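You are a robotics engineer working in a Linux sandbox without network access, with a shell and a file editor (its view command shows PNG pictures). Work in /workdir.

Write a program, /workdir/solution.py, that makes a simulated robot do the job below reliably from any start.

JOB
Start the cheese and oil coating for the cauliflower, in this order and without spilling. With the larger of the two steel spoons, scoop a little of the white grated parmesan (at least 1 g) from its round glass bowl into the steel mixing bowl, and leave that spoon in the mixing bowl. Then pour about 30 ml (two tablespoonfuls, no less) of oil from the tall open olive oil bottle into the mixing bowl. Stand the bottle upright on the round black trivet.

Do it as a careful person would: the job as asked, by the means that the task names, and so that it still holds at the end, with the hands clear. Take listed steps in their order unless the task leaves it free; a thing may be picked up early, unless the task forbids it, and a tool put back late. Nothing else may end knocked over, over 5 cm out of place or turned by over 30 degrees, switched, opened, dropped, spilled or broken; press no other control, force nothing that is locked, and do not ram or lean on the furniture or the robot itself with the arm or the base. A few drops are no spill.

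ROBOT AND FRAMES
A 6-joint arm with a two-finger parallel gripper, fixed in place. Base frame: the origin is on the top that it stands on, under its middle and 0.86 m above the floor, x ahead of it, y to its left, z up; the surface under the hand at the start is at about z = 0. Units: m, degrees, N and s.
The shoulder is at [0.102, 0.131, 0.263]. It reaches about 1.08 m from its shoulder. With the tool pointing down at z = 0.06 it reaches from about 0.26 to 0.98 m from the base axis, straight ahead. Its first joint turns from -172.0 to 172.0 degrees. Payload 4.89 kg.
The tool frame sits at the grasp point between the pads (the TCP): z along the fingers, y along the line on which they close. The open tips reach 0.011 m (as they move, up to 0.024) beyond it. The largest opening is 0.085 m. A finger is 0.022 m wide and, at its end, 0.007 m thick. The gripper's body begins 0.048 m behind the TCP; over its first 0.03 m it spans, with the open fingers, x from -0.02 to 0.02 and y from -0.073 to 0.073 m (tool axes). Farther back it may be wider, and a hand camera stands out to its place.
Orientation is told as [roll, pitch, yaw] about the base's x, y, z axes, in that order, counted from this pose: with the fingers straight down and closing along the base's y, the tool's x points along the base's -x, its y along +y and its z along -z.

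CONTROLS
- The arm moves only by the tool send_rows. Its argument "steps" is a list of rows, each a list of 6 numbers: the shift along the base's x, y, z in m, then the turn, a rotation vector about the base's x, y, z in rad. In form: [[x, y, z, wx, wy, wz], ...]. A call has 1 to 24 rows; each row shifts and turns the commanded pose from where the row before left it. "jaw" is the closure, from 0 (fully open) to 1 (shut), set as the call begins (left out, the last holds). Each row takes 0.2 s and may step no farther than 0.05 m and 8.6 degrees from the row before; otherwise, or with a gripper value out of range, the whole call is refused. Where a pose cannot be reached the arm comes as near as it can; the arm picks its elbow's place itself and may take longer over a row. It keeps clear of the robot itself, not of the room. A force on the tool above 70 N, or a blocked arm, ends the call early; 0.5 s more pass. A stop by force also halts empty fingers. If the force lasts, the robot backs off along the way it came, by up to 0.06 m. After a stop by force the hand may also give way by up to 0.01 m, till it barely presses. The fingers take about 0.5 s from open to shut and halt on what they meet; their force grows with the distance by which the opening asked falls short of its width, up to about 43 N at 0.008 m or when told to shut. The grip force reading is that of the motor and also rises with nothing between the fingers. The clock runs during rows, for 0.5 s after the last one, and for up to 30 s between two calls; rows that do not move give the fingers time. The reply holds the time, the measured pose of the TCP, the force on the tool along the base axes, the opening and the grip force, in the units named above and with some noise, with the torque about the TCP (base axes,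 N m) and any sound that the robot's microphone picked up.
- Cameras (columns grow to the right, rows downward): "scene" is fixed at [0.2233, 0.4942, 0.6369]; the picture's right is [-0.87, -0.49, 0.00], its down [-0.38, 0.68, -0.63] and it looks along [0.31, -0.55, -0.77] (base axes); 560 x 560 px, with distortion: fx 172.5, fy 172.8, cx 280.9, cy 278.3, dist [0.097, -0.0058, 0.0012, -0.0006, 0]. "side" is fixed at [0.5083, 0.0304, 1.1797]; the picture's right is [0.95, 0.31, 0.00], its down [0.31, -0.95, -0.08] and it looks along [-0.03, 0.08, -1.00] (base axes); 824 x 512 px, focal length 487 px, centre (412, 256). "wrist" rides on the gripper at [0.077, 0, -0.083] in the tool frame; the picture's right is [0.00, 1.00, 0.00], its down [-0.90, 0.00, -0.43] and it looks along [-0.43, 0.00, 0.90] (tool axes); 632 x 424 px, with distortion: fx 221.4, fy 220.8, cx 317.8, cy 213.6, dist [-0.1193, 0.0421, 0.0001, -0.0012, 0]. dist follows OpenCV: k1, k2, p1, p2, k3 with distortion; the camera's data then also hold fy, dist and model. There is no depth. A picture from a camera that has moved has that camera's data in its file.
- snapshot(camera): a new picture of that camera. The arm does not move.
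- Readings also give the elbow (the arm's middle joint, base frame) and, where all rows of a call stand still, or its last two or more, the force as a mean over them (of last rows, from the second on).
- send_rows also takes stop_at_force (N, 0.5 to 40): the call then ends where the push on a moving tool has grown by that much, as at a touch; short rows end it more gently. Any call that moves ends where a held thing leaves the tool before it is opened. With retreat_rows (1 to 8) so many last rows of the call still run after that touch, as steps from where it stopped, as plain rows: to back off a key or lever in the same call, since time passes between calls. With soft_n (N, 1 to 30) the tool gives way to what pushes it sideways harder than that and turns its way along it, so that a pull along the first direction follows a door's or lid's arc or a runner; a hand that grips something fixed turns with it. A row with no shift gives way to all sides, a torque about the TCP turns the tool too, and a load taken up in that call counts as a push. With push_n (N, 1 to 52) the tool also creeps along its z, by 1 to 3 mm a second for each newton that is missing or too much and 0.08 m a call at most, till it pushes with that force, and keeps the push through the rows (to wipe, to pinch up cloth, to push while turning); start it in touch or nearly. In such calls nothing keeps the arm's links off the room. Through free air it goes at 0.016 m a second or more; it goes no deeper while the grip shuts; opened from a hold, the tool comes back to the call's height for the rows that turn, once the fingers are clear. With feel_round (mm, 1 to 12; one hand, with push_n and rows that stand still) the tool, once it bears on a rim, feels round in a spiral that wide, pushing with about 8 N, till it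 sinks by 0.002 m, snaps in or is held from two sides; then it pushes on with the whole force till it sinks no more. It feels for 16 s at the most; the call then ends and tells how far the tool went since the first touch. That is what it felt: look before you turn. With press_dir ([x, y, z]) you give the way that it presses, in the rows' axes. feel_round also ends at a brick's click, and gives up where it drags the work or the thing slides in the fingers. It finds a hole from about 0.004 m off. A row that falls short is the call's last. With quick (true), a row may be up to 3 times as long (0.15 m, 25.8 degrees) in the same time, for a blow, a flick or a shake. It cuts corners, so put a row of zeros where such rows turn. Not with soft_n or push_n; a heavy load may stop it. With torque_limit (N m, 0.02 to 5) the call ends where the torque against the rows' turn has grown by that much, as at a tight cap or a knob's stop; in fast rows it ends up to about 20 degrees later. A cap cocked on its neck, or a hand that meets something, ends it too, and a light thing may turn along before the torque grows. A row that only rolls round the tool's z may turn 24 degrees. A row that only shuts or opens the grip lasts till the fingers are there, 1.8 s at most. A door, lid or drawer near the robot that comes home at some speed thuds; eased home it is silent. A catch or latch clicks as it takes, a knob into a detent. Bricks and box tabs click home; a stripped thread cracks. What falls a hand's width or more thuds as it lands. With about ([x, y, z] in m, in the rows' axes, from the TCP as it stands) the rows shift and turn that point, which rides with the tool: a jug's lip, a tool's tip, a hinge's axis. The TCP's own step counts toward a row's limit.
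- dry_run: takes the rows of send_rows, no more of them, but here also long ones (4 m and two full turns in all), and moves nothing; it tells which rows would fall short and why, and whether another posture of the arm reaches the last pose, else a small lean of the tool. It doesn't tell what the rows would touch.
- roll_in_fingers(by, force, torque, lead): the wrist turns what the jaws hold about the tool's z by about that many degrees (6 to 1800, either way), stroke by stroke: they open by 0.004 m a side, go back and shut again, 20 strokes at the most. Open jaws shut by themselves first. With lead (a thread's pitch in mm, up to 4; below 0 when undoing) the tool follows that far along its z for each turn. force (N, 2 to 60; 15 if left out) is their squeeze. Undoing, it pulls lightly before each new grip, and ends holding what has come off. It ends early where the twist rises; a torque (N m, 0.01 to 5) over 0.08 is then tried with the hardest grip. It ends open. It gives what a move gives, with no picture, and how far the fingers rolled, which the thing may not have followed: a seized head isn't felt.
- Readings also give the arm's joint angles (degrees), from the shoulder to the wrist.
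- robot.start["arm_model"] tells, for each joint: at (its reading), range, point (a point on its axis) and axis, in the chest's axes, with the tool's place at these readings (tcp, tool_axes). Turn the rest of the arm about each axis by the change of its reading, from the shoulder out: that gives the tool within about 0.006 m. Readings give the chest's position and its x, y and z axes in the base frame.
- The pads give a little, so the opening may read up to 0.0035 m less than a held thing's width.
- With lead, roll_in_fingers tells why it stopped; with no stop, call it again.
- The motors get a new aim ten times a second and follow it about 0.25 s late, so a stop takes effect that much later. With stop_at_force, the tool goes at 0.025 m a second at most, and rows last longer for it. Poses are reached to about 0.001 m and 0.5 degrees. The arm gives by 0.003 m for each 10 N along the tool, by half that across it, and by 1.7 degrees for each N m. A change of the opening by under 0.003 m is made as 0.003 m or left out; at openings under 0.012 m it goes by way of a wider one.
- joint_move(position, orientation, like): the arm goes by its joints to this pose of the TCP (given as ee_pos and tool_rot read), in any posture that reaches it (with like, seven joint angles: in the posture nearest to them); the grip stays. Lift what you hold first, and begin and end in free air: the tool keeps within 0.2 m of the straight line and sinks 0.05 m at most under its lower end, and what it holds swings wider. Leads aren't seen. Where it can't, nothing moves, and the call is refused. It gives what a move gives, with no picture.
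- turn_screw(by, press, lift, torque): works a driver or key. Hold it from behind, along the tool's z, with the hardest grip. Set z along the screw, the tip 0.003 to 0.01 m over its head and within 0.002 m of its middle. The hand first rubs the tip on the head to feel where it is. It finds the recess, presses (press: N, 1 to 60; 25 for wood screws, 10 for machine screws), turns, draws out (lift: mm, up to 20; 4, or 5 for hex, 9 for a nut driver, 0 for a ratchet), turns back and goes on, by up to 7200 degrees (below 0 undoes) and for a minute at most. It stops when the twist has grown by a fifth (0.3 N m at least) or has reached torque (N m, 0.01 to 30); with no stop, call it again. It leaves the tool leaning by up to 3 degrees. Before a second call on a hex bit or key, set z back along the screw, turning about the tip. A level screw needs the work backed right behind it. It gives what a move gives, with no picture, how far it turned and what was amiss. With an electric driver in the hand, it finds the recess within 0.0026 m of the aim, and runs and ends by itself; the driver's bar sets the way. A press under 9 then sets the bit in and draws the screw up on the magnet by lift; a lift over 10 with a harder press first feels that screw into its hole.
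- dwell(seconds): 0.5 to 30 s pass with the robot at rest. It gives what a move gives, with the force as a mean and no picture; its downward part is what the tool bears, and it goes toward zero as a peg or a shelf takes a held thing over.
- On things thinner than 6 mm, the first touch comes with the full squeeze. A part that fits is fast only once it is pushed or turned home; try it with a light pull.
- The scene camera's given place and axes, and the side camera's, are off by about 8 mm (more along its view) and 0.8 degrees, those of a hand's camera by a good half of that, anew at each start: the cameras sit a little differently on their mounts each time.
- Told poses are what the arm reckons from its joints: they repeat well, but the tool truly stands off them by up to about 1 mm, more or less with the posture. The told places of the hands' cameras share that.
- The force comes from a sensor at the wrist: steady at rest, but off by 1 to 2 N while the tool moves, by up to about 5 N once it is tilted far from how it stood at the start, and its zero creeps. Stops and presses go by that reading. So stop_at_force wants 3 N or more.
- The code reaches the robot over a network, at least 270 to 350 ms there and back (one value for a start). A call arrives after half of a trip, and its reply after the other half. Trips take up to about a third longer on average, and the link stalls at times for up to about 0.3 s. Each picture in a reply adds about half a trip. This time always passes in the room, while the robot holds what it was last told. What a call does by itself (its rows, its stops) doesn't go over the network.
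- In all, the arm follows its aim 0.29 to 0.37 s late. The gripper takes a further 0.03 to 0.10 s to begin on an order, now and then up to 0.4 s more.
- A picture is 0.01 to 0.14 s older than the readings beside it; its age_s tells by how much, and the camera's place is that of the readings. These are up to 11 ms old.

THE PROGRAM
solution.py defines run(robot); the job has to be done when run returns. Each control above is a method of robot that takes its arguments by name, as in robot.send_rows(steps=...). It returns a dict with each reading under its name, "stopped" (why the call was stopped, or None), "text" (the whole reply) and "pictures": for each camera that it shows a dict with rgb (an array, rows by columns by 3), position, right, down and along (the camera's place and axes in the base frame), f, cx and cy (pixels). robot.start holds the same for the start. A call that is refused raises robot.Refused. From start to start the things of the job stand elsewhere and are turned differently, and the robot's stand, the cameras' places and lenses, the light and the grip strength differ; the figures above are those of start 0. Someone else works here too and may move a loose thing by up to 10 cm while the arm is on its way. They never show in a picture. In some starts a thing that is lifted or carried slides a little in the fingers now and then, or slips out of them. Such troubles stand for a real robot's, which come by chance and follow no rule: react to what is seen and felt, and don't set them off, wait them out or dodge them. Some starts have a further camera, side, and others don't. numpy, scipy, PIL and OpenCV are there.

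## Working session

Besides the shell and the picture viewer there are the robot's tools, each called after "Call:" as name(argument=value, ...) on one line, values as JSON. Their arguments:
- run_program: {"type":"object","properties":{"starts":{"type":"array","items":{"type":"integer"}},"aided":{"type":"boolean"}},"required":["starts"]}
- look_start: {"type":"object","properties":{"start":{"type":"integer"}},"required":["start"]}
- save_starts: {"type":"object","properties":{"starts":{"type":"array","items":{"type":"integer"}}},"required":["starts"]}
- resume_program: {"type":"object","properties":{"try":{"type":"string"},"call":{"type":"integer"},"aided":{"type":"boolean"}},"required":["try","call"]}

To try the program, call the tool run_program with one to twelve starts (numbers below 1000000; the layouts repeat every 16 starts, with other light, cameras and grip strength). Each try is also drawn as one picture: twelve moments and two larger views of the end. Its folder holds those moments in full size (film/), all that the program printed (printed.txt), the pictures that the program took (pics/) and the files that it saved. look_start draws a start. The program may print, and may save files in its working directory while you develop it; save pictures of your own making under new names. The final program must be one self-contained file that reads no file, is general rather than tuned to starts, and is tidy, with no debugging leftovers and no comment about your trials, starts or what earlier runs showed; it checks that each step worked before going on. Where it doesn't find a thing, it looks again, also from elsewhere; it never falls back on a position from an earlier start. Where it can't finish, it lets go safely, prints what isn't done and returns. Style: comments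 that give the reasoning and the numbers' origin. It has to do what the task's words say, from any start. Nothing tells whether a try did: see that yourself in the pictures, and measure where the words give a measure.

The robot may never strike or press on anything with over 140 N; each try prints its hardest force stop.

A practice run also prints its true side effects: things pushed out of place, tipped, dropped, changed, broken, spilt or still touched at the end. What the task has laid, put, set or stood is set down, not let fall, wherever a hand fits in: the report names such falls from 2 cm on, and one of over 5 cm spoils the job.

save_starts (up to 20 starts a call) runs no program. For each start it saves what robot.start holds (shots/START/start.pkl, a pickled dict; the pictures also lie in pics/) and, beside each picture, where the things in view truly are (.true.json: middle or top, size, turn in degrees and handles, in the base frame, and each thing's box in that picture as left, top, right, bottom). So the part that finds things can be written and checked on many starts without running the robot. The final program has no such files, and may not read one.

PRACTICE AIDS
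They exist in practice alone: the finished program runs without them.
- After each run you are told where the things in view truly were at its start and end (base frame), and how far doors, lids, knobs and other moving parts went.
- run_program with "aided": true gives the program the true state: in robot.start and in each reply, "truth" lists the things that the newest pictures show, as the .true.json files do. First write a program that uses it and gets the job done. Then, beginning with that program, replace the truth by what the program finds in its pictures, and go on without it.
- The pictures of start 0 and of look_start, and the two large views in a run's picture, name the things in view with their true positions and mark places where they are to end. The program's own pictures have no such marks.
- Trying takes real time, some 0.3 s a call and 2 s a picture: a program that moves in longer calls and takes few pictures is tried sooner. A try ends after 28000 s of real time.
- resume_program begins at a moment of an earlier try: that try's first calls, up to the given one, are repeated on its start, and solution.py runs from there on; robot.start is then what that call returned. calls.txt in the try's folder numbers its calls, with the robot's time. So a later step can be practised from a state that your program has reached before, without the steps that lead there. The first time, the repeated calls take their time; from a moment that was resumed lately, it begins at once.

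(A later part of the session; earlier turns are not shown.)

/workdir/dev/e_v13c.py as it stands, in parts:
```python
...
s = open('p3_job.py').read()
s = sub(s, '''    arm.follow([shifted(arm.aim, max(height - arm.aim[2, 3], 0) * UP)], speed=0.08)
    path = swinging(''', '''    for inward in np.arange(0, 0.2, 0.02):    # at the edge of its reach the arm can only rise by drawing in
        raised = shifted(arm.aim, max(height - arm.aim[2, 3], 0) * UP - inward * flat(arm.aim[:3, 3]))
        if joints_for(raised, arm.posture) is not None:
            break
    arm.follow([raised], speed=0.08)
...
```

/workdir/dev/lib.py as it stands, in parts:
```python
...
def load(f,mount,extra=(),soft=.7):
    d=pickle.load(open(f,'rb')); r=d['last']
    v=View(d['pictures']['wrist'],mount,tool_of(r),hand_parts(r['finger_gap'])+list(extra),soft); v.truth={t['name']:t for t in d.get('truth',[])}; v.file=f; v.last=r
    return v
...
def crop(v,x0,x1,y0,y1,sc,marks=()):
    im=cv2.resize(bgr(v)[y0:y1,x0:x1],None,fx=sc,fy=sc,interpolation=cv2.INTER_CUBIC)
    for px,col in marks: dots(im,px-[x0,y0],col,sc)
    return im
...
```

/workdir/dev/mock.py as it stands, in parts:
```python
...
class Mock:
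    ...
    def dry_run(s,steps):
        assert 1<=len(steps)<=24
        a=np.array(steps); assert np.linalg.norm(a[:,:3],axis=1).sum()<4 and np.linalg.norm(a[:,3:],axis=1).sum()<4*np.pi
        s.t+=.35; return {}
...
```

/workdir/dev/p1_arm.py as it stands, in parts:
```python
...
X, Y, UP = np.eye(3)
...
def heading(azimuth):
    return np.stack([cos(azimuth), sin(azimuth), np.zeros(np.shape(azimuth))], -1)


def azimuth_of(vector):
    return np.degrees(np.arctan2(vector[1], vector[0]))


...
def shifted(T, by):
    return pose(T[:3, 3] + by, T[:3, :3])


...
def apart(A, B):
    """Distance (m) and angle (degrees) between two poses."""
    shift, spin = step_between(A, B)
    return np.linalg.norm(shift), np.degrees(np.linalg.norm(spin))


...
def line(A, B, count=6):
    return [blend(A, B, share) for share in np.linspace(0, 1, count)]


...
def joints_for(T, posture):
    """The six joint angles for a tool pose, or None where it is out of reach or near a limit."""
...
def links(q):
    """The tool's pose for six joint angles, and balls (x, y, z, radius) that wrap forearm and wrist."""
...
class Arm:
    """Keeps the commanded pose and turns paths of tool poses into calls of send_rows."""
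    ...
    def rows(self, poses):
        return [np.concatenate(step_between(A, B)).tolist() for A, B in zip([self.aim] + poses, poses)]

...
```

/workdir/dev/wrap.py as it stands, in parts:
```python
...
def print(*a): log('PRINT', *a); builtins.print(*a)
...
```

```bash
cd /workdir/dev; sed -n 420,895p p3_job.py
```

```text
    worker.let_go(SPOON_OPENING)


def bring_over(worker, bowl, keys, veers, pitches, cost):
    """Carry the spoon to the start of a path in a bowl.

    Returns the way through it (azimuth, veer and steepest pitch) and the grams on the spoon.
    """
    def plan():
        return worker.choose(list(product(range(0, 360, 10), veers, pitches)), lambda way: spoon_path(worker, bowl, keys, *way),
                             lambda way: cost(*way), without=[bowl], floor=-1)

    for _ in range(3):
        worker.locate(bowl, spoon_path(worker, bowl, keys, *plan())[0])
        grams = gauge_spoon(worker)
        if bowl == 'parmesan':
            check_hold(worker)
            worker.mind_cauliflower()
        way = plan()
        worker.travel(spoon_path(worker, bowl, keys, *way)[0])
        worker.look()
        grams = min(gauge_spoon(worker), grams)           # highlights can only add to a reading
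        if worker.still_there(bowl):
            return way, grams
    raise Trouble(f'the {bowl} does not show under the spoon')


def scoop(worker):
    """Scoop till there is enough on the spoon to carry over, and return its grams."""
    def in_furrow(azimuth, veer, _):
        """The cheese does not run back, so a stroke must end 60 degrees beside the earlier ones."""
        return 1e-4 * abs(veer) + sum(0.04 * max(1 - abs(wrap(azimuth + veer - old)) / 60, 0) for old in worker.furrows)

    arm = worker.arm
    while len(worker.furrows) < ATTEMPTS:
        check_hold(worker)
        way, _ = bring_over(worker, 'parmesan', DIVE + SCOOP, (0, -35, 35) if worker.furrows else (0,), (90,), in_furrow)
        check_hold(worker)
        worker.furrows.append(way[0] + way[1])
        dive, stroke = (spoon_path(worker, 'parmesan', keys, *way) for keys in (DIVE, SCOOP))
        if not (arm.follow(dive, speed=0.1) and arm.follow(stroke, speed=0.045, spin=16)):
            arm.retrace(dive + stroke)        # the arm got no farther; the next stroke runs another way
        worker.look()
        grams = gauge_spoon(worker)
        if grams >= WORTH_CARRYING or enough_cheese(worker):
            return grams
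    raise Trouble('too little cheese stays on the spoon')


def tip_out(worker, scooped):
    """Tip the spoon over in the mixing bowl and count what has come off. Returns the way that it took."""
    def in_the_way(azimuth, _, steepest):
        """The handle will stand out over the rim, so it should be 0.05 m clear of the work with the bottle."""
        spoon = spoon_at(worker.place('mixing bowl'), azimuth, *LEANING['mixing bowl'])
        return 0.5 * max(0.05 - clearance(later, spoon_posts(spoon), floor=-1), 0) - steepest / 500

    arm, later = worker.arm, space_for_oil(worker)
    way, grams = bring_over(worker, 'mixing bowl', DUMP + LEAVE, (0,), (80, 68, 60), in_the_way)
    path, grams = spoon_path(worker, 'mixing bowl', DUMP, *way), min(grams, scooped)
    arm.go(path[:7], speed=0.08, spin=25)
    worker.cheese += grams                    # it is under the rim now, and stays there if the spoon falls
    arm.follow(path[7:], speed=0.08, spin=25)
    worker.look()
    if gauge_spoon(worker) > 0.25:
        arm.send([shifted(arm.aim, by * UP) for by in (0.02, 0) * 4])
        worker.look()
        worker.cheese -= min(gauge_spoon(worker), grams)
    return way


def leave_in_bowl(worker, way):
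    arm = worker.arm
    arm.go(spoon_path(worker, 'mixing bowl', LEAVE, *way), speed=0.04, spin=20)
    worker.let_go(SPOON_OPENING)
    arm.go([shifted(arm.aim, 0.02 * UP - 0.06 * arm.aim[:3, 2])], speed=0.08)
    worker.locate('mixing bowl', arm.aim, DOWNWARD)
    spoon, score = leaning_spoon([worker.view], 'mixing bowl', worker.place('mixing bowl'))
    if score < LEANS:
        raise Mishap('the spoon is not seen in the mixing bowl')
    worker.places['spoon'] = spoon


def spoon_over(worker):
    """Go to and fro with the held spoon till enough cheese is in the mixing bowl, and leave it there."""
    while True:
        way = tip_out(worker, 0.0 if enough_cheese(worker) else scoop(worker))
        if enough_cheese(worker):
            return leave_in_bowl(worker, way)
        worker.arm.retrace(spoon_path(worker, 'mixing bowl', DUMP, *way))


def add_cheese(worker):
    # Utensils are laid out where the work is, so the search begins amid bowl, trivet and bottle.
    arm, around = worker.arm, np.mean([worker.place(name) for name in ('mixing bowl', 'trivet', 'bottle')], 0)
    for _ in range(2 * ATTEMPTS):
        try:
            if worker.load:                   # it sits badly: lay it down, to take it anew
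                lay_spoon(worker)
            arm.grip(SPOON_OPENING)
            if 'spoon' in worker.places:
                around = worker.place('spoon')
                arm.go([shifted(arm.aim, max(0.16 - arm.aim[2, 3], 0.02) * UP)], speed=0.08)
            if search_spoon(worker, around) != 'mixing bowl' or not enough_cheese(worker):
                pick_spoon(worker)
                spoon_over(worker)
            return worker.done('spoon left in the bowl')
        except Mishap as mishap:
            print('Trying again:', mishap)
            worker.still_holds()
        finally:
            if enough_cheese(worker):
                worker.done('cheese into the bowl')
    raise Trouble('the spoon keeps getting away')


# ---------------------------------------------------------------- the oil

# The pads take the bottle at its middle of mass, so that it does not twist in them; they can bear
# it 20 mm off. With the fingers dipped, the wrist clears the mixing bowl.
GRIP_HEIGHT, SLIDE = 0.12, 0.02
BODY_GAP = 0.055, 0.066                       # the opening round its 60 mm, with the give of the pads
FOOT_HEIGHT = 0.135                           # while pouring: the lower knuckle then clears the clutter
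EARLIEST_ONSET = 82                           # the tilt at which oil that reaches the shoulder begins to run
# The oil lies flat, and can be gauged, up to 7 degrees short of where it begins to run.
GAUGED_AT = np.array([-10, -9, -8])
WANTED, LEAST = 37.0, 34.0                    # ml: 30, and a margin of twice the gauge's error of up to 2 ml


def search_bottle(worker):
    """Views from the left, the right and the middle give the bottle's place and how it is turned."""
    for attempt in range(3):
        views, radial = [], azimuth_of(worker.place('bottle') - SHOULDER)
        for aside in (40, -40, 0):
            for share, distance in product((1, 0.75, 0.5, 0.25), (0.43 + 0.05 * attempt, 0.5 + 0.05 * attempt)):
                axes = fingers_level(radial + share * aside, 50 - CAMERA_LEAN)
                sight = cos(50) * heading(radial + share * aside) - sin(50) * UP
                T = pose(worker.place('bottle') + 0.1 * UP - distance * sight - axes @ CAMERA, axes)
                if worker.room([T]) > 0.025 and worker.route(T):
                    worker.travel(T)
                    views.append(worker.look())
                    break
        bottle, score = find_bottle(views, worker.place('bottle'), SEARCH + 0.06 * attempt) if views else (None, 0)
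        if score > 0.85 * FINDERS['bottle'][1]:           # so small a square holds nothing else that is like it
            on_trivet = np.linalg.norm(bottle[:3, 3] - worker.place('trivet')) < TRIVET_RADIUS
            worker.places['bottle'] = shifted(bottle, on_trivet * TRIVET_HEIGHT * UP)
            return
    raise Trouble('no upright bottle was found')


def measure_bottle(worker):
    """Measure how the bottle sits in the pads. Tells whether they are seen and felt to hold its body."""
    worker.look()
    view = worker.view_of_load(softness=1.2)
    bottle, score = held_bottle(view, view.tool @ inverse(worker.first_grip))
    worker.grip = inverse(bottle) @ view.tool
    return score > STANDS and worker.arm.gap > BODY_GAP[0]


def check_bottle(worker):
    if not measure_bottle(worker) or abs(worker.grip[2, 3] - GRIP_HEIGHT) > SLIDE:
        raise Mishap('the bottle has slid in the fingers')


def bottle_grip(short=0.0, dip=10):
    """The held bottle's x axis is taken along the fingers, as its four faces are alike in shape."""
    return pose(GRIP_HEIGHT * UP - short * X, fingers_level(0, dip))


def approach(worker, option):
    """The tool's way to the bottle from 0.15 m off, a pose that turns it to face the hand, and the way up."""
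    face, askew, short, dip = option
    grasp, turned = (worker.places['bottle'] @ standing(np.zeros(3), face + by) @ bottle_grip(short, dip)
                     for by in (askew, 2 * askew))
    back = -flat(grasp[:3, 2])
    return [shifted(grasp, 0.11 * UP + 0.15 * back), *line(shifted(grasp, 0.03 * UP + 0.085 * back), grasp, 4), turned,
            shifted(grasp, 0.02 * UP), shifted(grasp, 0.11 * UP + 0.03 * back)]


def plan_grip(worker):
    """Which face the hand comes to, how far askew, how far short of the axis it stops, and its dip.

    The last three help at the edge of the arm's reach.
    """
    options = [(face, askew, short, dip) for face in (0, 90, 180, 270) for askew in range(-28, 29, 7)
               for short, dip in ((0, 10), (0.012, 10), (0.012, 0))]
    return worker.choose(options, lambda option: approach(worker, option),
                         lambda option: abs(option[1]) / 700 + option[2] - option[3] / 500, without=['bottle'])


def take_bottle(worker):
    arm, option = worker.arm, plan_grip(worker)
    for stage in (0, 1):                      # it may be moved meanwhile, so the hand looks twice as it nears
        worker.travel(approach(worker, option)[stage])
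        bottle, score = fit_bottle([worker.look()], worker.places['bottle'], [0.002, 0.002, 0, 1, 0, 0])
        if score < STANDS:
            raise Mishap('the bottle is no longer where it stood')
        worker.places['bottle'] = bottle
    _, *path, turned, raised, lifted = approach(worker, option)
    arm.go(path, speed=0.06)
    if option[1]:                             # friction would keep it askew in the pads, so it is turned where it stands
        arm.grip(0)
        arm.go([turned], spin=15)
        arm.grip(FULL_OPENING)
        arm.go(path[-1:], spin=15)
    worker.take('bottle', bottle_grip(*option[2:]), *BODY_GAP)
    arm.go([raised], speed=0.03)
    check_bottle(worker)
    arm.go([lifted], speed=0.08)
    check_bottle(worker)


def holding_bottle(worker, foot, azimuth, roll=0.0):
    """The tool's pose with the bottle's foot there, the fingers along the azimuth, rolled about them."""
    return pose(foot, turn(UP, azimuth) @ turn(X, roll)) @ worker.grip


def tilting(worker, way, tilts):
    """Tool poses that roll the bottle about its foot's height, the mouth staying over the bowl.

    The stream carries on a little, so the mouth stays 10 mm short of the middle.
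    """
    azimuth, side, higher = way
    return [holding_bottle(worker, worker.place('mixing bowl') + (FOOT_HEIGHT + higher) * UP
                           + (BOTTLE_HEIGHT + 0.01) * sin(tilt) * heading(azimuth + 90 * side), azimuth, side * tilt)
            for tilt in tilts]


def plan_pour(worker):
    """The way to tilt: the fingers' azimuth, the side, and how much higher it must be to clear the spoon."""
    radial = azimuth_of(worker.place('mixing bowl') - SHOULDER)
    ways = [(radial + by, side, higher) for by in range(-80, 81, 8) for side in (-1, 1) for higher in (0, 0.04)]
    return worker.choose(ways, lambda way: tilting(worker, way, range(0, 91, 10)),
                         lambda way: 1.5e-4 * abs(way[0] - radial) + 0.7 * way[2], floor=0)


def space_for_oil(worker):
    """Balls round all that taking the bottle and pouring will sweep, planned ahead on a copy of the worker."""
    ahead = copy(worker)
    ahead.arm, ahead.load = copy(worker.arm), None
    ahead.arm.posture, ahead.arm.gap = FLIPPED, FULL_OPENING
    ahead.route = lambda goal, onward: True   # the way there depends on where the arm will then be
    ahead.places = {name: T for name, T in worker.places.items() if name != 'spoon'}
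    balls = [np.zeros((1, 4))]
    with suppress(NoRoom):                    # closer looks may still show a way
        balls.append(ahead.swept(approach(ahead, plan_grip(ahead))))
    ahead.load, ahead.grip = 'bottle', bottle_grip()
    with suppress(NoRoom):
        balls.append(ahead.swept(tilting(ahead, plan_pour(ahead), range(0, 91, 10))))
    return np.vstack(balls)


def come_to_pour(worker):
    """Carry the bottle over the mixing bowl, and return the way to tilt it."""
    before = worker.place('mixing bowl')
    worker.locate('mixing bowl', tilting(worker, plan_pour(worker), [0])[0])
    if np.linalg.norm(worker.place('mixing bowl') - before) > 0.015:      # then the spoon has moved with it
        worker.places['spoon'] = leaning_spoon([worker.view], 'mixing bowl', worker.place('mixing bowl'))[0]
    way = plan_pour(worker)
    worker.travel(tilting(worker, way, [0])[0])
    return way


class Gauge:
    """Reads the oil in the tilted bottle at one pose of the tool, so that all readings err alike."""

    def __init__(self, worker, oil, stand):
        self.worker, self.oil, self.stand = worker, oil, stand
        self.prints = self.surface = self.to_tool = None

    def read(self):
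        """The ml in the bottle, or NaN if the oil's line does not show."""
        worker = self.worker
        worker.arm.go([self.stand], spin=10)
        worker.look()
        view = worker.view_of_load()
        if self.prints is None:
            self.prints, self.to_tool = contour_prints(view, worker.held()[None]), inverse(view.told) @ view.tool
        tool = view.told @ self.to_tool       # the hand settles by some tenths of a millimetre after its reading
        bottle = track_bottle(view, tool @ inverse(worker.grip), worker.grip[:3, 3], self.prints)[0]
        worker.grip = inverse(bottle) @ tool
        surface, score = oil_surface(view, bottle, self.surface)
        if score < OIL_SHOWS:
            return np.nan
        self.surface = surface
        return self.oil.volume(bottle[2, :3], surface)


def middle_of(readings):
    """The median of the readings that came to something."""
    if np.isnan(readings).all():
        raise Mishap("the oil's surface does not show")
    return np.nanmedian(readings)


def steady(gauges, earlier=0.0):
    """Readings that agree within 7 ml, or have fallen alike from earlier ones. They differ while the oil sways."""
    for _ in range(3):
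        readings = np.array([gauge.read() for gauge in gauges])
        if np.ptp(readings - earlier) < 7:
            break
    return readings


def pour_portion(worker, way, oil, volume, portion):
    """One call times the flow exactly. Returns its seconds: 0.1 for each ml, and 0.8 while tilting in and out."""
    still = round(portion / 2)
    seconds = 0.2 * still + 0.8
    top = oil.tilt_for(volume - oil.clinging - oil.head_for(portion, seconds))
    short = [7.5, 5, 2.5, 0.8, 0] + [0] * still + [0.8, 2.5, 5, 8.5, 12, 14]
    oil.before = volume
    if not worker.arm.send(tilting(worker, way, top - np.array(short))):
        raise Trouble('the arm did not follow the pour')
    worker.arm.rest(3.0)                      # for the oil to calm down
    return seconds


def first_readings(worker, way, oil):
    """Gauges at three tilts that suit the fill, and their readings. The tilts are found from below."""
    onset = EARLIEST_ONSET
    worker.arm.go(tilting(worker, way, np.linspace(0, onset + GAUGED_AT[0], 10)), speed=0.15, spin=25)
    check_bottle(worker)
    for _ in range(3):
        gauges = [Gauge(worker, oil, stand) for stand in tilting(worker, way, onset + GAUGED_AT)]
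        readings, assumed = steady(gauges), onset
        if np.isnan(readings).all():          # the line of a low fill still lies behind the label
            onset += 2
        else:
            onset = oil.tilt_for(middle_of(readings) - oil.clinging)
        if abs(onset - assumed) < 1:
            break
    return gauges, readings


def pour_portions(worker, way, oil):
    """Pour in shrinking portions, for each may come out a third off, and gauge after each."""
    gauges, first = first_readings(worker, way, oil)
    volume = middle_of(first)
    oil.book(volume)                          # a mishap may have kept the last portion from being gauged
    for _ in range(ATTEMPTS):
        if oil.poured >= LEAST or not worker.still_there('mixing bowl'):
            return
        if abs(worker.grip[2, 3] - GRIP_HEIGHT) > SLIDE:
            raise Mishap('the bottle has slid in the fingers')
        portion = np.clip(0.75 * (WANTED - oil.poured), 4, 20)
        seconds = pour_portion(worker, way, oil, volume, portion)
        volume = middle_of(first) + middle_of(steady(gauges, first) - first)
        oil.mend(oil.book(volume), portion, seconds)


def pour(worker, oil):
    arm = worker.arm
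    for _ in range(3):
        way = come_to_pour(worker)
        try:
            pour_portions(worker, way, oil)
        finally:                              # whatever happened, the bottle comes upright
            holding, arm.holding = arm.holding, 0.0
            arm.follow(tilting(worker, way, np.linspace(tilt_of(worker.held()), 0, 10)), speed=0.15, spin=25)
            arm.holding = holding
        if oil.poured >= LEAST:
            return
    raise Trouble(f'only {oil.poured:.0f} ml of oil ran out')


def set_down(worker, bottle, doubt=0.0):
    """Lower the bottle to that pose till it bears, then open and draw back. Tells whether anything bore it.

    It may slide at any time, and may hang lower than reckoned by the doubt, so the hand feels its way.
    """
    arm, down = worker.arm, bottle @ worker.grip
    worker.travel(shifted(down, (0.08 + doubt) * UP))
    if arm.follow([shifted(down, -0.008 * UP)], speed=0.012, stop_at_force=5):
        arm.go([shifted(down, 0.08 * UP)], speed=0.08)
        return False
    worker.let_go(FULL_OPENING)
    worker.places['bottle'] = bottle
    back_off(worker)
    return True


def put_back(worker):
    """Stand the bottle where it first stood. If its 7 N are off the hand and its foot bears, it stays there."""
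    arm = worker.arm
    if arm.borne < worker.unladen + 3.5 and not arm.follow([shifted(arm.aim, -0.01 * UP)], speed=0.012, stop_at_force=5):
        worker.let_go(FULL_OPENING)
        return back_off(worker)
    doubt = 0 if measure_bottle(worker) else BOTTLE_HEIGHT - worker.grip[2, 3]
    arm.go([shifted(arm.aim, doubt * UP)], speed=0.08)
    if not set_down(worker, worker.homes['bottle'], doubt):
        raise Mishap('the bottle does not meet the table')


def back_off(worker):
    """Draw the open fingers away from the bottle."""
    arm = worker.arm
    arm.go([shifted(arm.aim, 0.03 * UP - 0.085 * flat(arm.aim[:3, 2]))], speed=0.06)


def set_on_trivet(worker):
    def on_trivet(azimuth):
        return pose(worker.place('trivet') + TRIVET_HEIGHT * UP, turn(UP, azimuth))

    def descent(azimuth):
        down = on_trivet(azimuth) @ worker.grip
        return line(shifted(down, 0.08 * UP), down) + [shifted(down, 0.03 * UP - 0.085 * heading(azimuth))]

    def plan():
        radial = azimuth_of(worker.place('trivet') - SHOULDER)
        return worker.choose(radial + np.arange(-50, 51, 10), descent, lambda azimuth: 1e-4 * abs(azimuth - radial), floor=-1)

    for _ in range(3):
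        worker.locate('trivet', descent(plan())[0])
        check_bottle(worker)
        if set_down(worker, on_trivet(plan())):
            break
    else:
        raise Trouble('the bottle does not meet the trivet')
    stands = fit_bottle([worker.look()], worker.places['bottle'], [0.002, 0.002, 0.002, 1, 0, 0])[1] > STANDS
    aim = worker.arm.aim
    worker.locate('trivet', aim, [fingers_level(azimuth_of(aim[:3, 2]), dip) for dip in (10, 25, 40)])
    if not stands or np.linalg.norm(worker.place('bottle') - worker.place('trivet')) > TRIVET_RADIUS - 0.045:
        raise Mishap('the bottle does not stand wholly on the trivet')


def add_oil(worker, oil):
    arm = worker.arm
    arm.grip(FULL_OPENING)
    radial = azimuth_of(worker.place('bottle') - SHOULDER)
    worker.travel(pose(0.55 * heading(radial) + 0.45 * UP, fingers_down(radial)))
    arm.change_posture(pose(0.62 * heading(radial) + 0.47 * UP, fingers_level(radial, 20)), FLIPPED)
    for _ in range(ATTEMPTS):
        try:
            if worker.load:                   # it has slid, and is to be taken anew
                put_back(worker)
            search_bottle(worker)
            take_bottle(worker)
            if oil.poured < LEAST:
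                pour(worker, oil)
            worker.done('oil into the bowl')
            set_on_trivet(worker)
            return worker.done('bottle on the trivet')
        except Mishap as mishap:
            print('Trying again:', mishap)
            if not worker.still_holds():
                arm.grip(FULL_OPENING)
                back_off(worker)
    raise Trouble('the bottle keeps getting away')


def give_up(worker):
    """Put what is held back where it was taken from, or else straight down, and lift the hand clear."""
    arm = worker.arm
    if not worker.still_holds():
        return
    with suppress(Trouble):
        (lay_spoon if worker.load == 'spoon' else put_back)(worker)
    if worker.load:
        arm.holding = 0.0
        arm.follow([shifted(arm.aim, -arm.aim[2, 3] * UP)], speed=0.012, stop_at_force=4)
        worker.let_go(min(arm.gap + 0.024, FULL_OPENING))
    arm.go([shifted(arm.aim, 0.02 * UP - 0.06 * arm.aim[:3, 2])], speed=0.06)


def run(robot):
    worker, oil = Worker(robot), Oil()
    try:
        worker.survey()
        add_cheese(worker)
        add_oil(worker, oil)
        print(f'Done, with about {worker.cheese:.1f} g of cheese and {oil.poured:.0f} ml of oil as the camera gauges them.')
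    except (Trouble, robot.Refused) as trouble:
        print(f"Stopped: {trouble}. Not done: {', '.join(worker.todo)}.")
        try:
            give_up(worker)
        except (Trouble, robot.Refused) as trouble:
            print(f'The hand could not be cleared: {trouble}.')
```

```bash
cd /workdir/runs/037_start410; python3 -c "
from PIL import Image
ims=[Image.open('pics/%s_wrist.png'%n) for n in ('101','106','111','115')]+[Image.open('film/04_216s.png').convert('RGB').resize((424,424)),Image.open('film/11_1198s.png').convert('RGB').resize((424,424))]
W=Image.new('RGB',(632*2,424*3))
for i,m in enumerate(ims): W.paste(m,((i%2)*632,(i//2)*424))
W.save('/tmp/a.png')
"; cat pics/115_wrist.json | head -40; sed -n 83,100p calls.txt; cat /workdir/dev/wrap.py; cat /workdir/dev/mk.sh
```

```text
{"position": [0.208, -0.2814, 0.2227], "right": [0.0227, -0.9997, 0.0017], "down": [-0.9047, -0.0198, 0.4257], "along": [-0.4256, -0.0112, -0.9049], "f": 221.4, "cx": 317.8, "cy": 213.6, "fy": 220.8, "dist": [-0.1193, 0.0421, 0.0001, -0.0012, 0], "model": "radial", "age_s": 0.079}83 169.2 s send_rows
84 173.5 s send_rows
85 177.7 s send_rows
86 178.0 s snapshot
87 179.4 s dry_run
88 179.9 s dry_run
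89 185.1 s send_rows
90 185.5 s snapshot
91 186.8 s dry_run
92 187.3 s dry_run
93 190.0 s send_rows
94 190.3 s snapshot
95 193.0 s send_rows
96 195.1 s send_rows
97 196.3 s send_rows
98 196.8 s dry_run
99 197.2 s dry_run
100 197.5 s dry_run


# ---- DEV WRAPPER
import builtins, pickle, sys as _sys, time as _time, warnings, traceback as _tb
warnings.filterwarnings('ignore')
np.set_printoptions(precision=4, suppress=True, linewidth=200)
_L = open('log.txt', 'w'); _T0 = _time.time()
def log(*a): builtins.print(*a, file=_L, flush=True)
def print(*a): log('PRINT', *a); builtins.print(*a)
def _who():
    f = _sys._getframe(2); names = []
    while f: names.append(f.f_code.co_name); f = f.f_back
    return [n for n in names if n not in ('g', 'look', 'send', 'follow', 'go', 'w', 'look_at', '_run_code', 'rest', 'measure_bottle', 'run', '<module>')][:2]
_NAMES = {'mixing bowl': 'small mixing bowl', 'parmesan': 'parmesan bowl', 'trivet': 'trivet', 'bottle': 'olive oil bottle', 'spoon': 'spoon', 'cauliflower': 'cauliflower'}
class _Proxy:
    def __init__(s, r): s._r = r; s.start = r.start; s.Refused = r.Refused; s.n = 0; s.last = r.start; s.truth = {}; s._t(r.start); pickle.dump(dict(r.start, last={a: b for a, b in r.start.items() if a not in ('pictures', 'truth')}), open('v000_start.pkl', 'wb'))
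    def _t(s, rep):
        for t in rep.get('truth', []):
            o = s.truth.get(t['name'])
            if o and t['name'] in ('small mixing bowl', 'parmesan bowl', 'trivet', 'cauliflower') and np.linalg.norm(np.subtract(o['centre'], t['centre'])) > 0.002: log('   !!MOVED', t['name'], o['centre'], t['centre'])
            s.truth[t['name']] = t
    def __getattr__(s, name):
        f = getattr(s._r, name)
        def g(**k):
            s.n += 1; who = _who()
            try: rep = f(**k)
            except s._r.Refused as e:
                log('#%d %s REFUSED %s' % (s.n, name, e)); raise
            s._t(rep)
            if name == 'snapshot':
                d = dict(rep); d['last'] = {a: b for a, b in s.last.items() if a not in ('pictures', 'truth')}
                d['state'] = dict(mount=WORKER.mount.copy(), load=WORKER.load, grip=WORKER.grip.copy(), places=dict(WORKER.places))
                pickle.dump(d, open('v%03d_%s.pkl' % (s.n, '-'.join(who)), 'wb')); log('#%d snap %s' % (s.n, who))
            elif name == 'dry_run':
                if 'would fall short' in rep: log('#%d DRY %s %s' % (s.n, who, rep['text'][:200].replace('\n', ' ')))
            elif 'ee_pos' in rep:
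                s.last = rep
                log('#%d %s %s%s t=%.1f real=%d p=%s q=%s F=%s gap=%s %s %s' % (s.n, who[0], name[:5], len(k['steps']) if 'steps' in k else '', rep['time'], _time.time() - _T0, rep['ee_pos'], [int(x) for x in rep['joint angles']], rep.get('mean force', rep['force']), rep['finger_gap'], rep['stopped'] or '', rep.get('sound', '')))
            return rep
        return g
def _vs(name, T):
    t = PROXY.truth.get(_NAMES[name])
    if not t: return str(T[:3, 3])
    c = apply(T, np.array([0, 0, t['size'][2] / 2]))
    e = Rotation.from_matrix(T[:3, :3]).as_euler('ZYX', degrees=True)
    return '%s err=%s yaw %.0f/%s pitch,roll %.0f,%.0f/%s' % (np.round(T[:3, 3], 3), np.round(1000 * (c - t['centre'])).astype(int), e[0], t.get('yaw'), e[1], e[2], t.get('tilt'))
_depth = [0]
def _spy(f, name, label):
    def w(*a, **k):
        t = _time.process_time(); _depth[0] += 1
        try: r = f(*a, **k)
        finally: _depth[0] -= 1
        if _depth[0] == 0:
            if name is None: log('   ', label, np.round(r, 4))
            else:
                for T, sc in (r[:2] if isinstance(r, list) else [r]): log('   ', label, '%.2f' % sc, _vs(a[1] if name == 'RIM' else name, T), 'cpu %.1f' % (_time.process_time() - t))
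        return r
    return w
for _n in list(FINDERS): FINDERS[_n] = (_spy(FINDERS[_n][0], _n, 'find ' + _n), FINDERS[_n][1])
for _f, _n in (('fit_spoon', 'spoon'), ('fit_bottle', 'bottle'), ('find_bottle', 'bottle'), ('lying_spoons', 'spoon'), ('leaning_spoon', 'spoon'), ('find_cauliflower', 'cauliflower'), ('oil_surface', None), ('held_bottle', 'bottle'), ('track_bottle', 'bottle'), ('heap_on', None), ('calibrate', None), ('held_spoon', 'spoon'), ('spoon_in_space', 'spoon'), ('fit_rim', 'RIM')):
    if _f in globals(): globals()[_f] = _spy(globals()[_f], _n, _f)
_init, _choose = Worker.__init__, Worker.choose
def _init2(s, robot):
    global WORKER
    WORKER = s; _init(s, robot)
def _choose2(s, options, path_of, *a, **r):
    o = _choose(s, options, path_of, *a, **r); log('    choose', o, 'room %.3f' % s.room(path_of(o), **{k: v for k, v in r.items() if k != 'cost'})); return o
Worker.__init__, Worker.choose = _init2, _choose2
_gread, _mend, _gspoon, _tip = Gauge.read, Oil.mend, gauge_spoon, tip_out
def _gread2(s):
    v = _gread(s); log('    VOLUME %.1f tilt %.2f grip %s' % (v, tilt_of(s.worker.held()), np.round(s.worker.grip[:3, 3] * 1000, 1))); return v
def _mend2(s, m, e, t):
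    _mend(s, m, e, t); log('    PORTION measured %.1f expected %.1f poured %.1f clinging %.1f' % (m, e, s.poured, s.clinging))
def gauge_spoon(w):
    g = _gspoon(w); d, a = apart(w.grip, SPOON_GRIP); log('    GRAMS %.2f off %.1f mm %.1f deg' % (g, 1000 * d, a)); return g
def tip_out(w, g):
    a = _tip(w, g); log('    CHEESE %.2f' % w.cheese); return a
Oil.mend, Gauge.read = _mend2, _gread2
import os as _os
START = int(_os.getcwd().split('start')[-1].split('/')[0] or 0) if 'start' in _os.getcwd() else 0
#EXTRA
_run = run
def run(robot):
    global PROXY
    PROXY = _Proxy(robot)
    try: _run(PROXY)
    except Exception: log(_tb.format_exc()); raise
    log('mount', WORKER.mount[:3, 3] * 1000)
#!/bin/bash
# ./mk.sh final | ./mk.sh [extra.py]
cd /workdir/dev
if [ "$1" = final ]; then cat p1_arm.py p2_vis.py p3_job.py > ../solution.py
else cat p1_arm.py p2_vis.py p3_job.py > ../solution.py; sed "/^#EXTRA/r ${1:-/dev/null}" wrap.py >> ../solution.py; fi
python3 -m py_compile ../solution.py && wc -l ../solution.py
```

View /tmp/a.png

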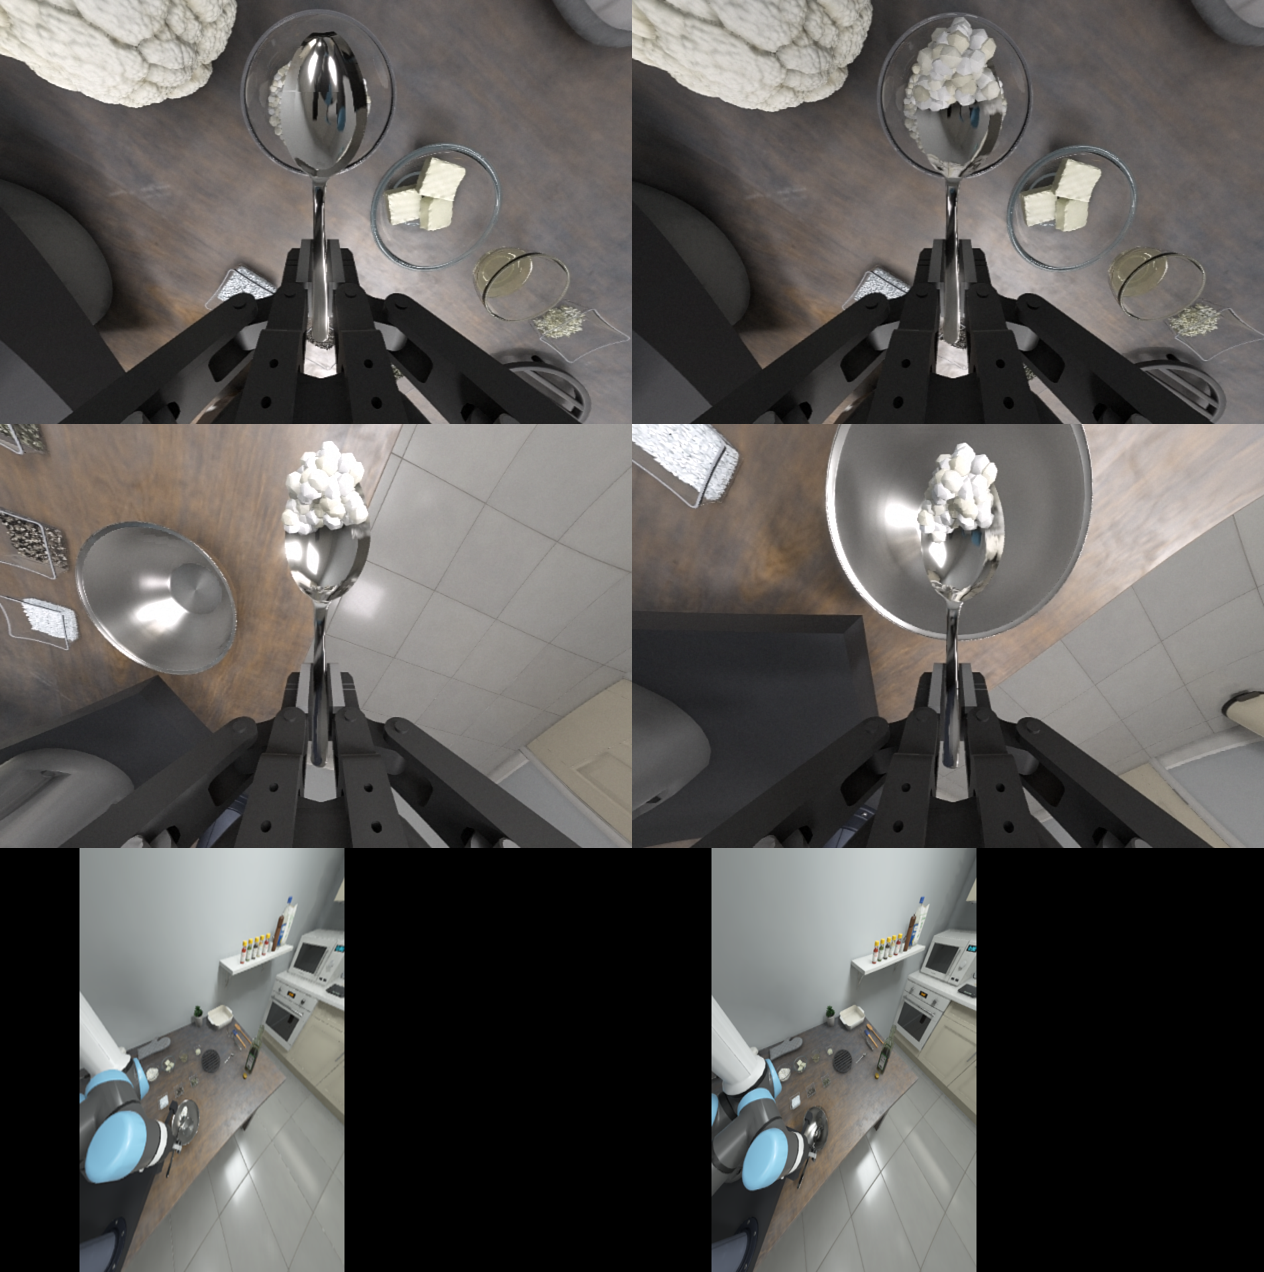

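```bash
cd /workdir/dev; cat p1_arm.py > ../solution.py; cat >> ../solution.py <<'E'

def run(robot):
    np.set_printoptions(precision=4, suppress=True, linewidth=200)
    print(robot.start['text'][:900])
    arm = Arm(robot)
    print('model q', joints_for(arm.tool, arm.posture), arm.joints)
    print('model tool', apart(links(arm.joints)[0], arm.tool))
    T = arm.aim
    for name, G in (('stay', T), ('up2', shifted(T, .02*UP)), ('up10', shifted(T, .1*UP)), ('out5', shifted(T, .05*heading(azimuth_of(T[:3,3])))), ('x+3', shifted(T, .03*X)), ('x-3', shifted(T, -.03*X))):
        print(name, joints_for(G, arm.posture), robot.dry_run(steps=arm.rows(line(T, G, 3)[1:]))['text'][:400])
E
cp ../solution.py probe410.py
```

```text
(no output)
```

Call:
resume_program(try="037_start410", call=95)

```text
start 410: the program ran to its end; ended at 195 s after 6 calls; force stops 0; side effects: spoon is still touched; something was spilt; picture: runs/038_start410/film.png
truly, at the start (base frame, m): spoon middle [0.451, -0.52, 0.009], turned 20.0 degrees; parmesan bowl middle [0.377, 0.103, 0.022], turned -45.0 degrees; small mixing bowl middle [0.216, -0.286, 0.039], turned 167.0 degrees; olive oil bottle middle [0.637, -0.677, 0.144], turned 61.0 degrees; trivet middle [0.601, -0.332, 0.009], turned -45.0 degrees; butter pat middle [0.47, 0.031, 0.022]; butter bowl middle [0.459, 0.008, 0.021], turned -45.0 degrees; butter pat middle [0.472, -0.002, 0.016]; butter pat middle [0.442, 0.008, 0.011]; glass oil cup middle [0.551, -0.086, 0.022], turned -45.0 degrees; cauliflower middle [0.262, 0.198, 0.052], turned -45.0 degrees; oven glove middle [0.573, 0.235, 0.014], turned -43.0 degrees; pepper dish middle [0.344, -0.149, 0.012], turned -45.0 degrees; salt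 dish middle [0.269, -0.071, 0.012], turned -46.0 degrees; seasoning dish middle [0.424, -0.238, 0.012], turned -46.0 degrees; garlic dish middle [0.645, -0.184, 0.012], turned -47.0 degrees
truly, at the end (base frame, m): spoon middle [0.143, -0.285, 0.12], turned -2.0 degrees; parmesan bowl middle [0.377, 0.103, 0.022], turned -45.0 degrees; small mixing bowl middle [0.216, -0.286, 0.039], turned 167.0 degrees; olive oil bottle middle [0.637, -0.677, 0.144], turned 61.0 degrees; trivet middle [0.601, -0.332, 0.009], turned -45.0 degrees; pepper dish middle [0.344, -0.149, 0.012], turned -45.0 degrees; salt dish middle [0.269, -0.071, 0.012], turned -46.0 degrees; seasoning dish middle [0.424, -0.238, 0.012], turned -46.0 degrees; butter pat middle [0.442, 0.008, 0.011]
truly, parts that move: dial turns from 0 (shut) to 355 (open) degrees: 0 at the start, 0 to 0 on the way, 0 at the end
time: 193.0
ee_pos: [0.127, -0.2843, 0.1388]
tool_rot: [0.3, 13.0, -179.2]
force: [0.4, 0.0, -0.5]
torque: [0.03, 0.08, -0.01]
finger_gap: 0.0089
gripper_force: 24.8
joint angles: [-115.6, -15.8, 0.0, 153.0, 131.6, 78.2, 63.1]
elbow: [0.1161, 0.101, 0.672]
out of reach, approached as far as the arm can: row 5 (row 5: the arm would meet the robot's body; short by 0.002 m and 5.0 degrees)
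joints allow a turn about the tool's z of: [110.0, -230.0]
chest position: [0.0001, 0.0, 0.263]
chest axes: [[1.0, 0.0, 0.0], [0.0, 1.0, 0.0], [0.0, 0.0, 1.0]]
model q [-115.6135  -15.7363  152.9605  131.6334   78.2411   63.0445] [-115.6  -15.8  153.   131.6   78.2   63.1]
model tool (np.float64(0.00046922054059215785), np.float64(0.060632018707501636))
stay [-115.6135  -15.7363  152.9605  131.6334   78.2411   63.0445] every row is in reach
up2 [-115.6135  -19.745   151.0363  125.7005   78.2411   63.0445] would fall short: row 1, 2 (row 1: the arm would meet the robot's body; short by 0.01 m and 0.0 degrees; no clear posture reaches the last pose from here; it does with the tool turned by [-10.0, -11.0, -2.0] degrees about the base axes)
up10 [-115.6135  -30.0101  141.985   106.3842   78.2411   63.0445] would fall short: row 1, 2 (row 1: the arm would meet the robot's body; short by 0.05 m and 0.0 degrees; no clear posture reaches the last pose from here; it does with the tool turned by [-10.0, -11.0, -2.0] degrees about the base axes)
out5 [-108.1635   -5.9894  146.8659  136.8756   77.6173   70.6364] would fall short: row 1, 2 (row 1: the arm would meet the robot's body; short by 0.025 m and 0.0 degrees; another posture of the arm reaches the last pose)
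x+3 [-109.3098  -14.6138  152.8176  133.9527   77.6998   69.4661] every row is in reach
x-3 [-121.6363  -16.0847  152.7072  129.8196   78.8918   56.9356] would fall short: row 1, 2 (row 1: the arm would meet the robot's body; short by 0.015 m and 0.0 degrees; no clear posture reaches the last pose from here; it does with the tool turned by [-10.0, -11.0, -2.0] degrees about the base axes)
```

```bash
cd /workdir; cp dev/final_v14.py solution.py; python3 - <<'E'
import glob,re
res=[]
for f in sorted(glob.glob('runs/0[23]*_start*/calls.txt')):
    L=[l.split()[-1] for l in open(f) if l.strip()]
    best=cur=0; tot=0
    for c in L:
        if c=='dry_run': cur+=1; tot+=1; best=max(best,cur)
        else: cur=0
    res.append((best,tot,len(L),f.split('/')[1]))
res.sort(reverse=True)
print(len(res)); print(*res[:22],sep='\n')
E
cat runs/037_start410/pics/000_scene.json; echo; grep -h "DRY" runs/03[01]_start*/log.txt | sed 's/.*DRY //' | grep -o "^\[[^]]*\]\|(row [0-9]*: [^;]*" | sed 's/row [0-9]*//' | sort | uniq -c | sort -rn | head
```

```text
160
(1884, 3377, 3496, '035_start394')
(168, 2550, 2651, '037_start410')
(37, 156, 376, '030_start380')
(28, 111, 244, '023_start294')
(25, 48, 103, '020_start257')
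(14, 51, 173, '029_start362')
(12, 67, 214, '027_start342')
(10, 101, 325, '020_start261')
(10, 55, 184, '027_start337')
(10, 53, 183, '030_start381')
(8, 94, 304, '020_start260')
(8, 26, 78, '024_start305')
(6, 36, 101, '038_start410')
(5, 136, 441, '026_start324')
(5, 90, 302, '033_start384')
(5, 63, 224, '029_start358')
(5, 63, 183, '025_start316')
(5, 57, 204, '026_start326')
(5, 56, 199, '029_start369')
(5, 55, 205, '031_start390')
(5, 54, 208, '030_start372')
(5, 50, 186, '029_start364')
{"position": [0.0568, -0.4981, 0.6374], "right": [0.2658, -0.964, 0.0], "down": [-0.7103, -0.1958, -0.6761], "along": [0.6518, 0.1797, -0.7368], "f": 188.7, "cx": 280.9, "cy": 278.3, "fy": 189.0, "dist": [0.097, -0.0058, 0.0012, -0.0006, 0], "model": "radial", "age_s": 0.088}
    110 ['reaches', '<genexpr>']
    110 (: the arm would meet the robot's body
```

View /workdir/runs/037_start410/pics/000_side.png

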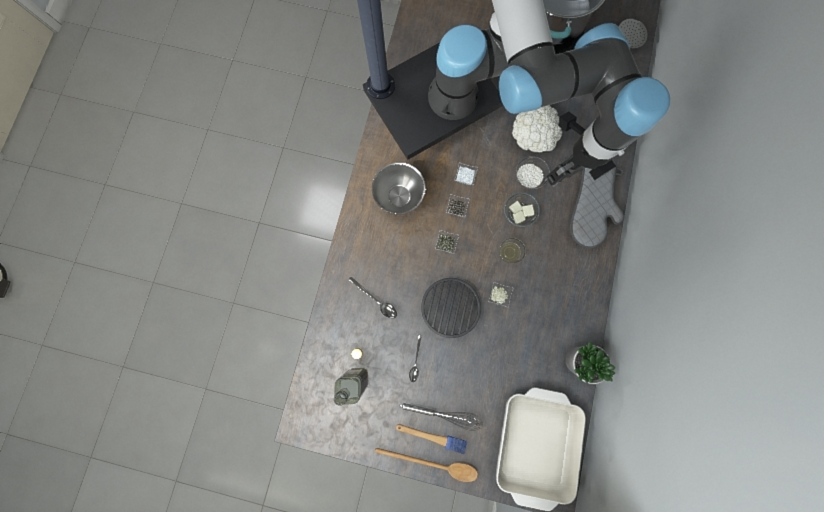

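```bash
cd /workdir; python3 - <<'E'
import json,numpy as np,glob
from PIL import Image, ImageDraw
c=json.load(open('runs/037_start410/pics/000_side.json')); print(c)
def back(c,u,v,z):
    d=np.array(c['along'])+np.array(c['right'])*(u-c['cx'])/c['f']+np.array(c['down'])*(v-c['cy'])/c['f']
    p=np.array(c['position']); return p+d*(z-p[2])/d[2]
for z in (0.02,0.05,0.08): print(z, back(c,379,86,z))
def proj(c,P):
    d=np.array(P)-c['position']; return c['cx']+c['f']*(d@c['right'])/(d@c['along']), c['cy']+c['f']*(d@c['down'])/(d@c['along'])
m=back(c,379,86,0.03)
fs=sorted(glob.glob('runs/03[017]_start*/pics/000_side.png'))[:12]
W=Image.new('RGB',(1280,900))
for i,f in enumerate(fs):
    c=json.load(open(f[:-3]+'json')); im=Image.open(f).convert('RGB'); D=ImageDraw.Draw(im)
    D.line([proj(c,[m[0],m[1],0.03]),proj(c,[m[0],m[1],0.6])],fill='red')
    u,v=proj(c,[0,-0.05,0.03]); s=json.load(open(f.replace('side.png','scene.json')))['position']
    cr=im.crop((u-160,v-150,u+160,v+150)); ImageDraw.Draw(cr).text((2,2),f[5:17]+' %.2f %.2f'%tuple(s[:2]),fill='yellow'); W.paste(cr,((i%4)*320,(i//4)*300))
W.save('/tmp/a.png')
E
```

```text
{'position': [0.5631, -0.4421, 1.1651], 'right': [0.5031, 0.8643, 0.0], 'down': [0.8535, -0.4968, -0.1571], 'along': [-0.1358, 0.079, -0.9876], 'f': 377.2, 'cx': 412.0, 'cy': 256.0, 'age_s': 0.088}
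0.02 [-0.14194576 -0.15821255  0.02      ]
0.05 [-0.12347455 -0.16565     0.05      ]
0.08 [-0.10500335 -0.17308745  0.08      ]
```

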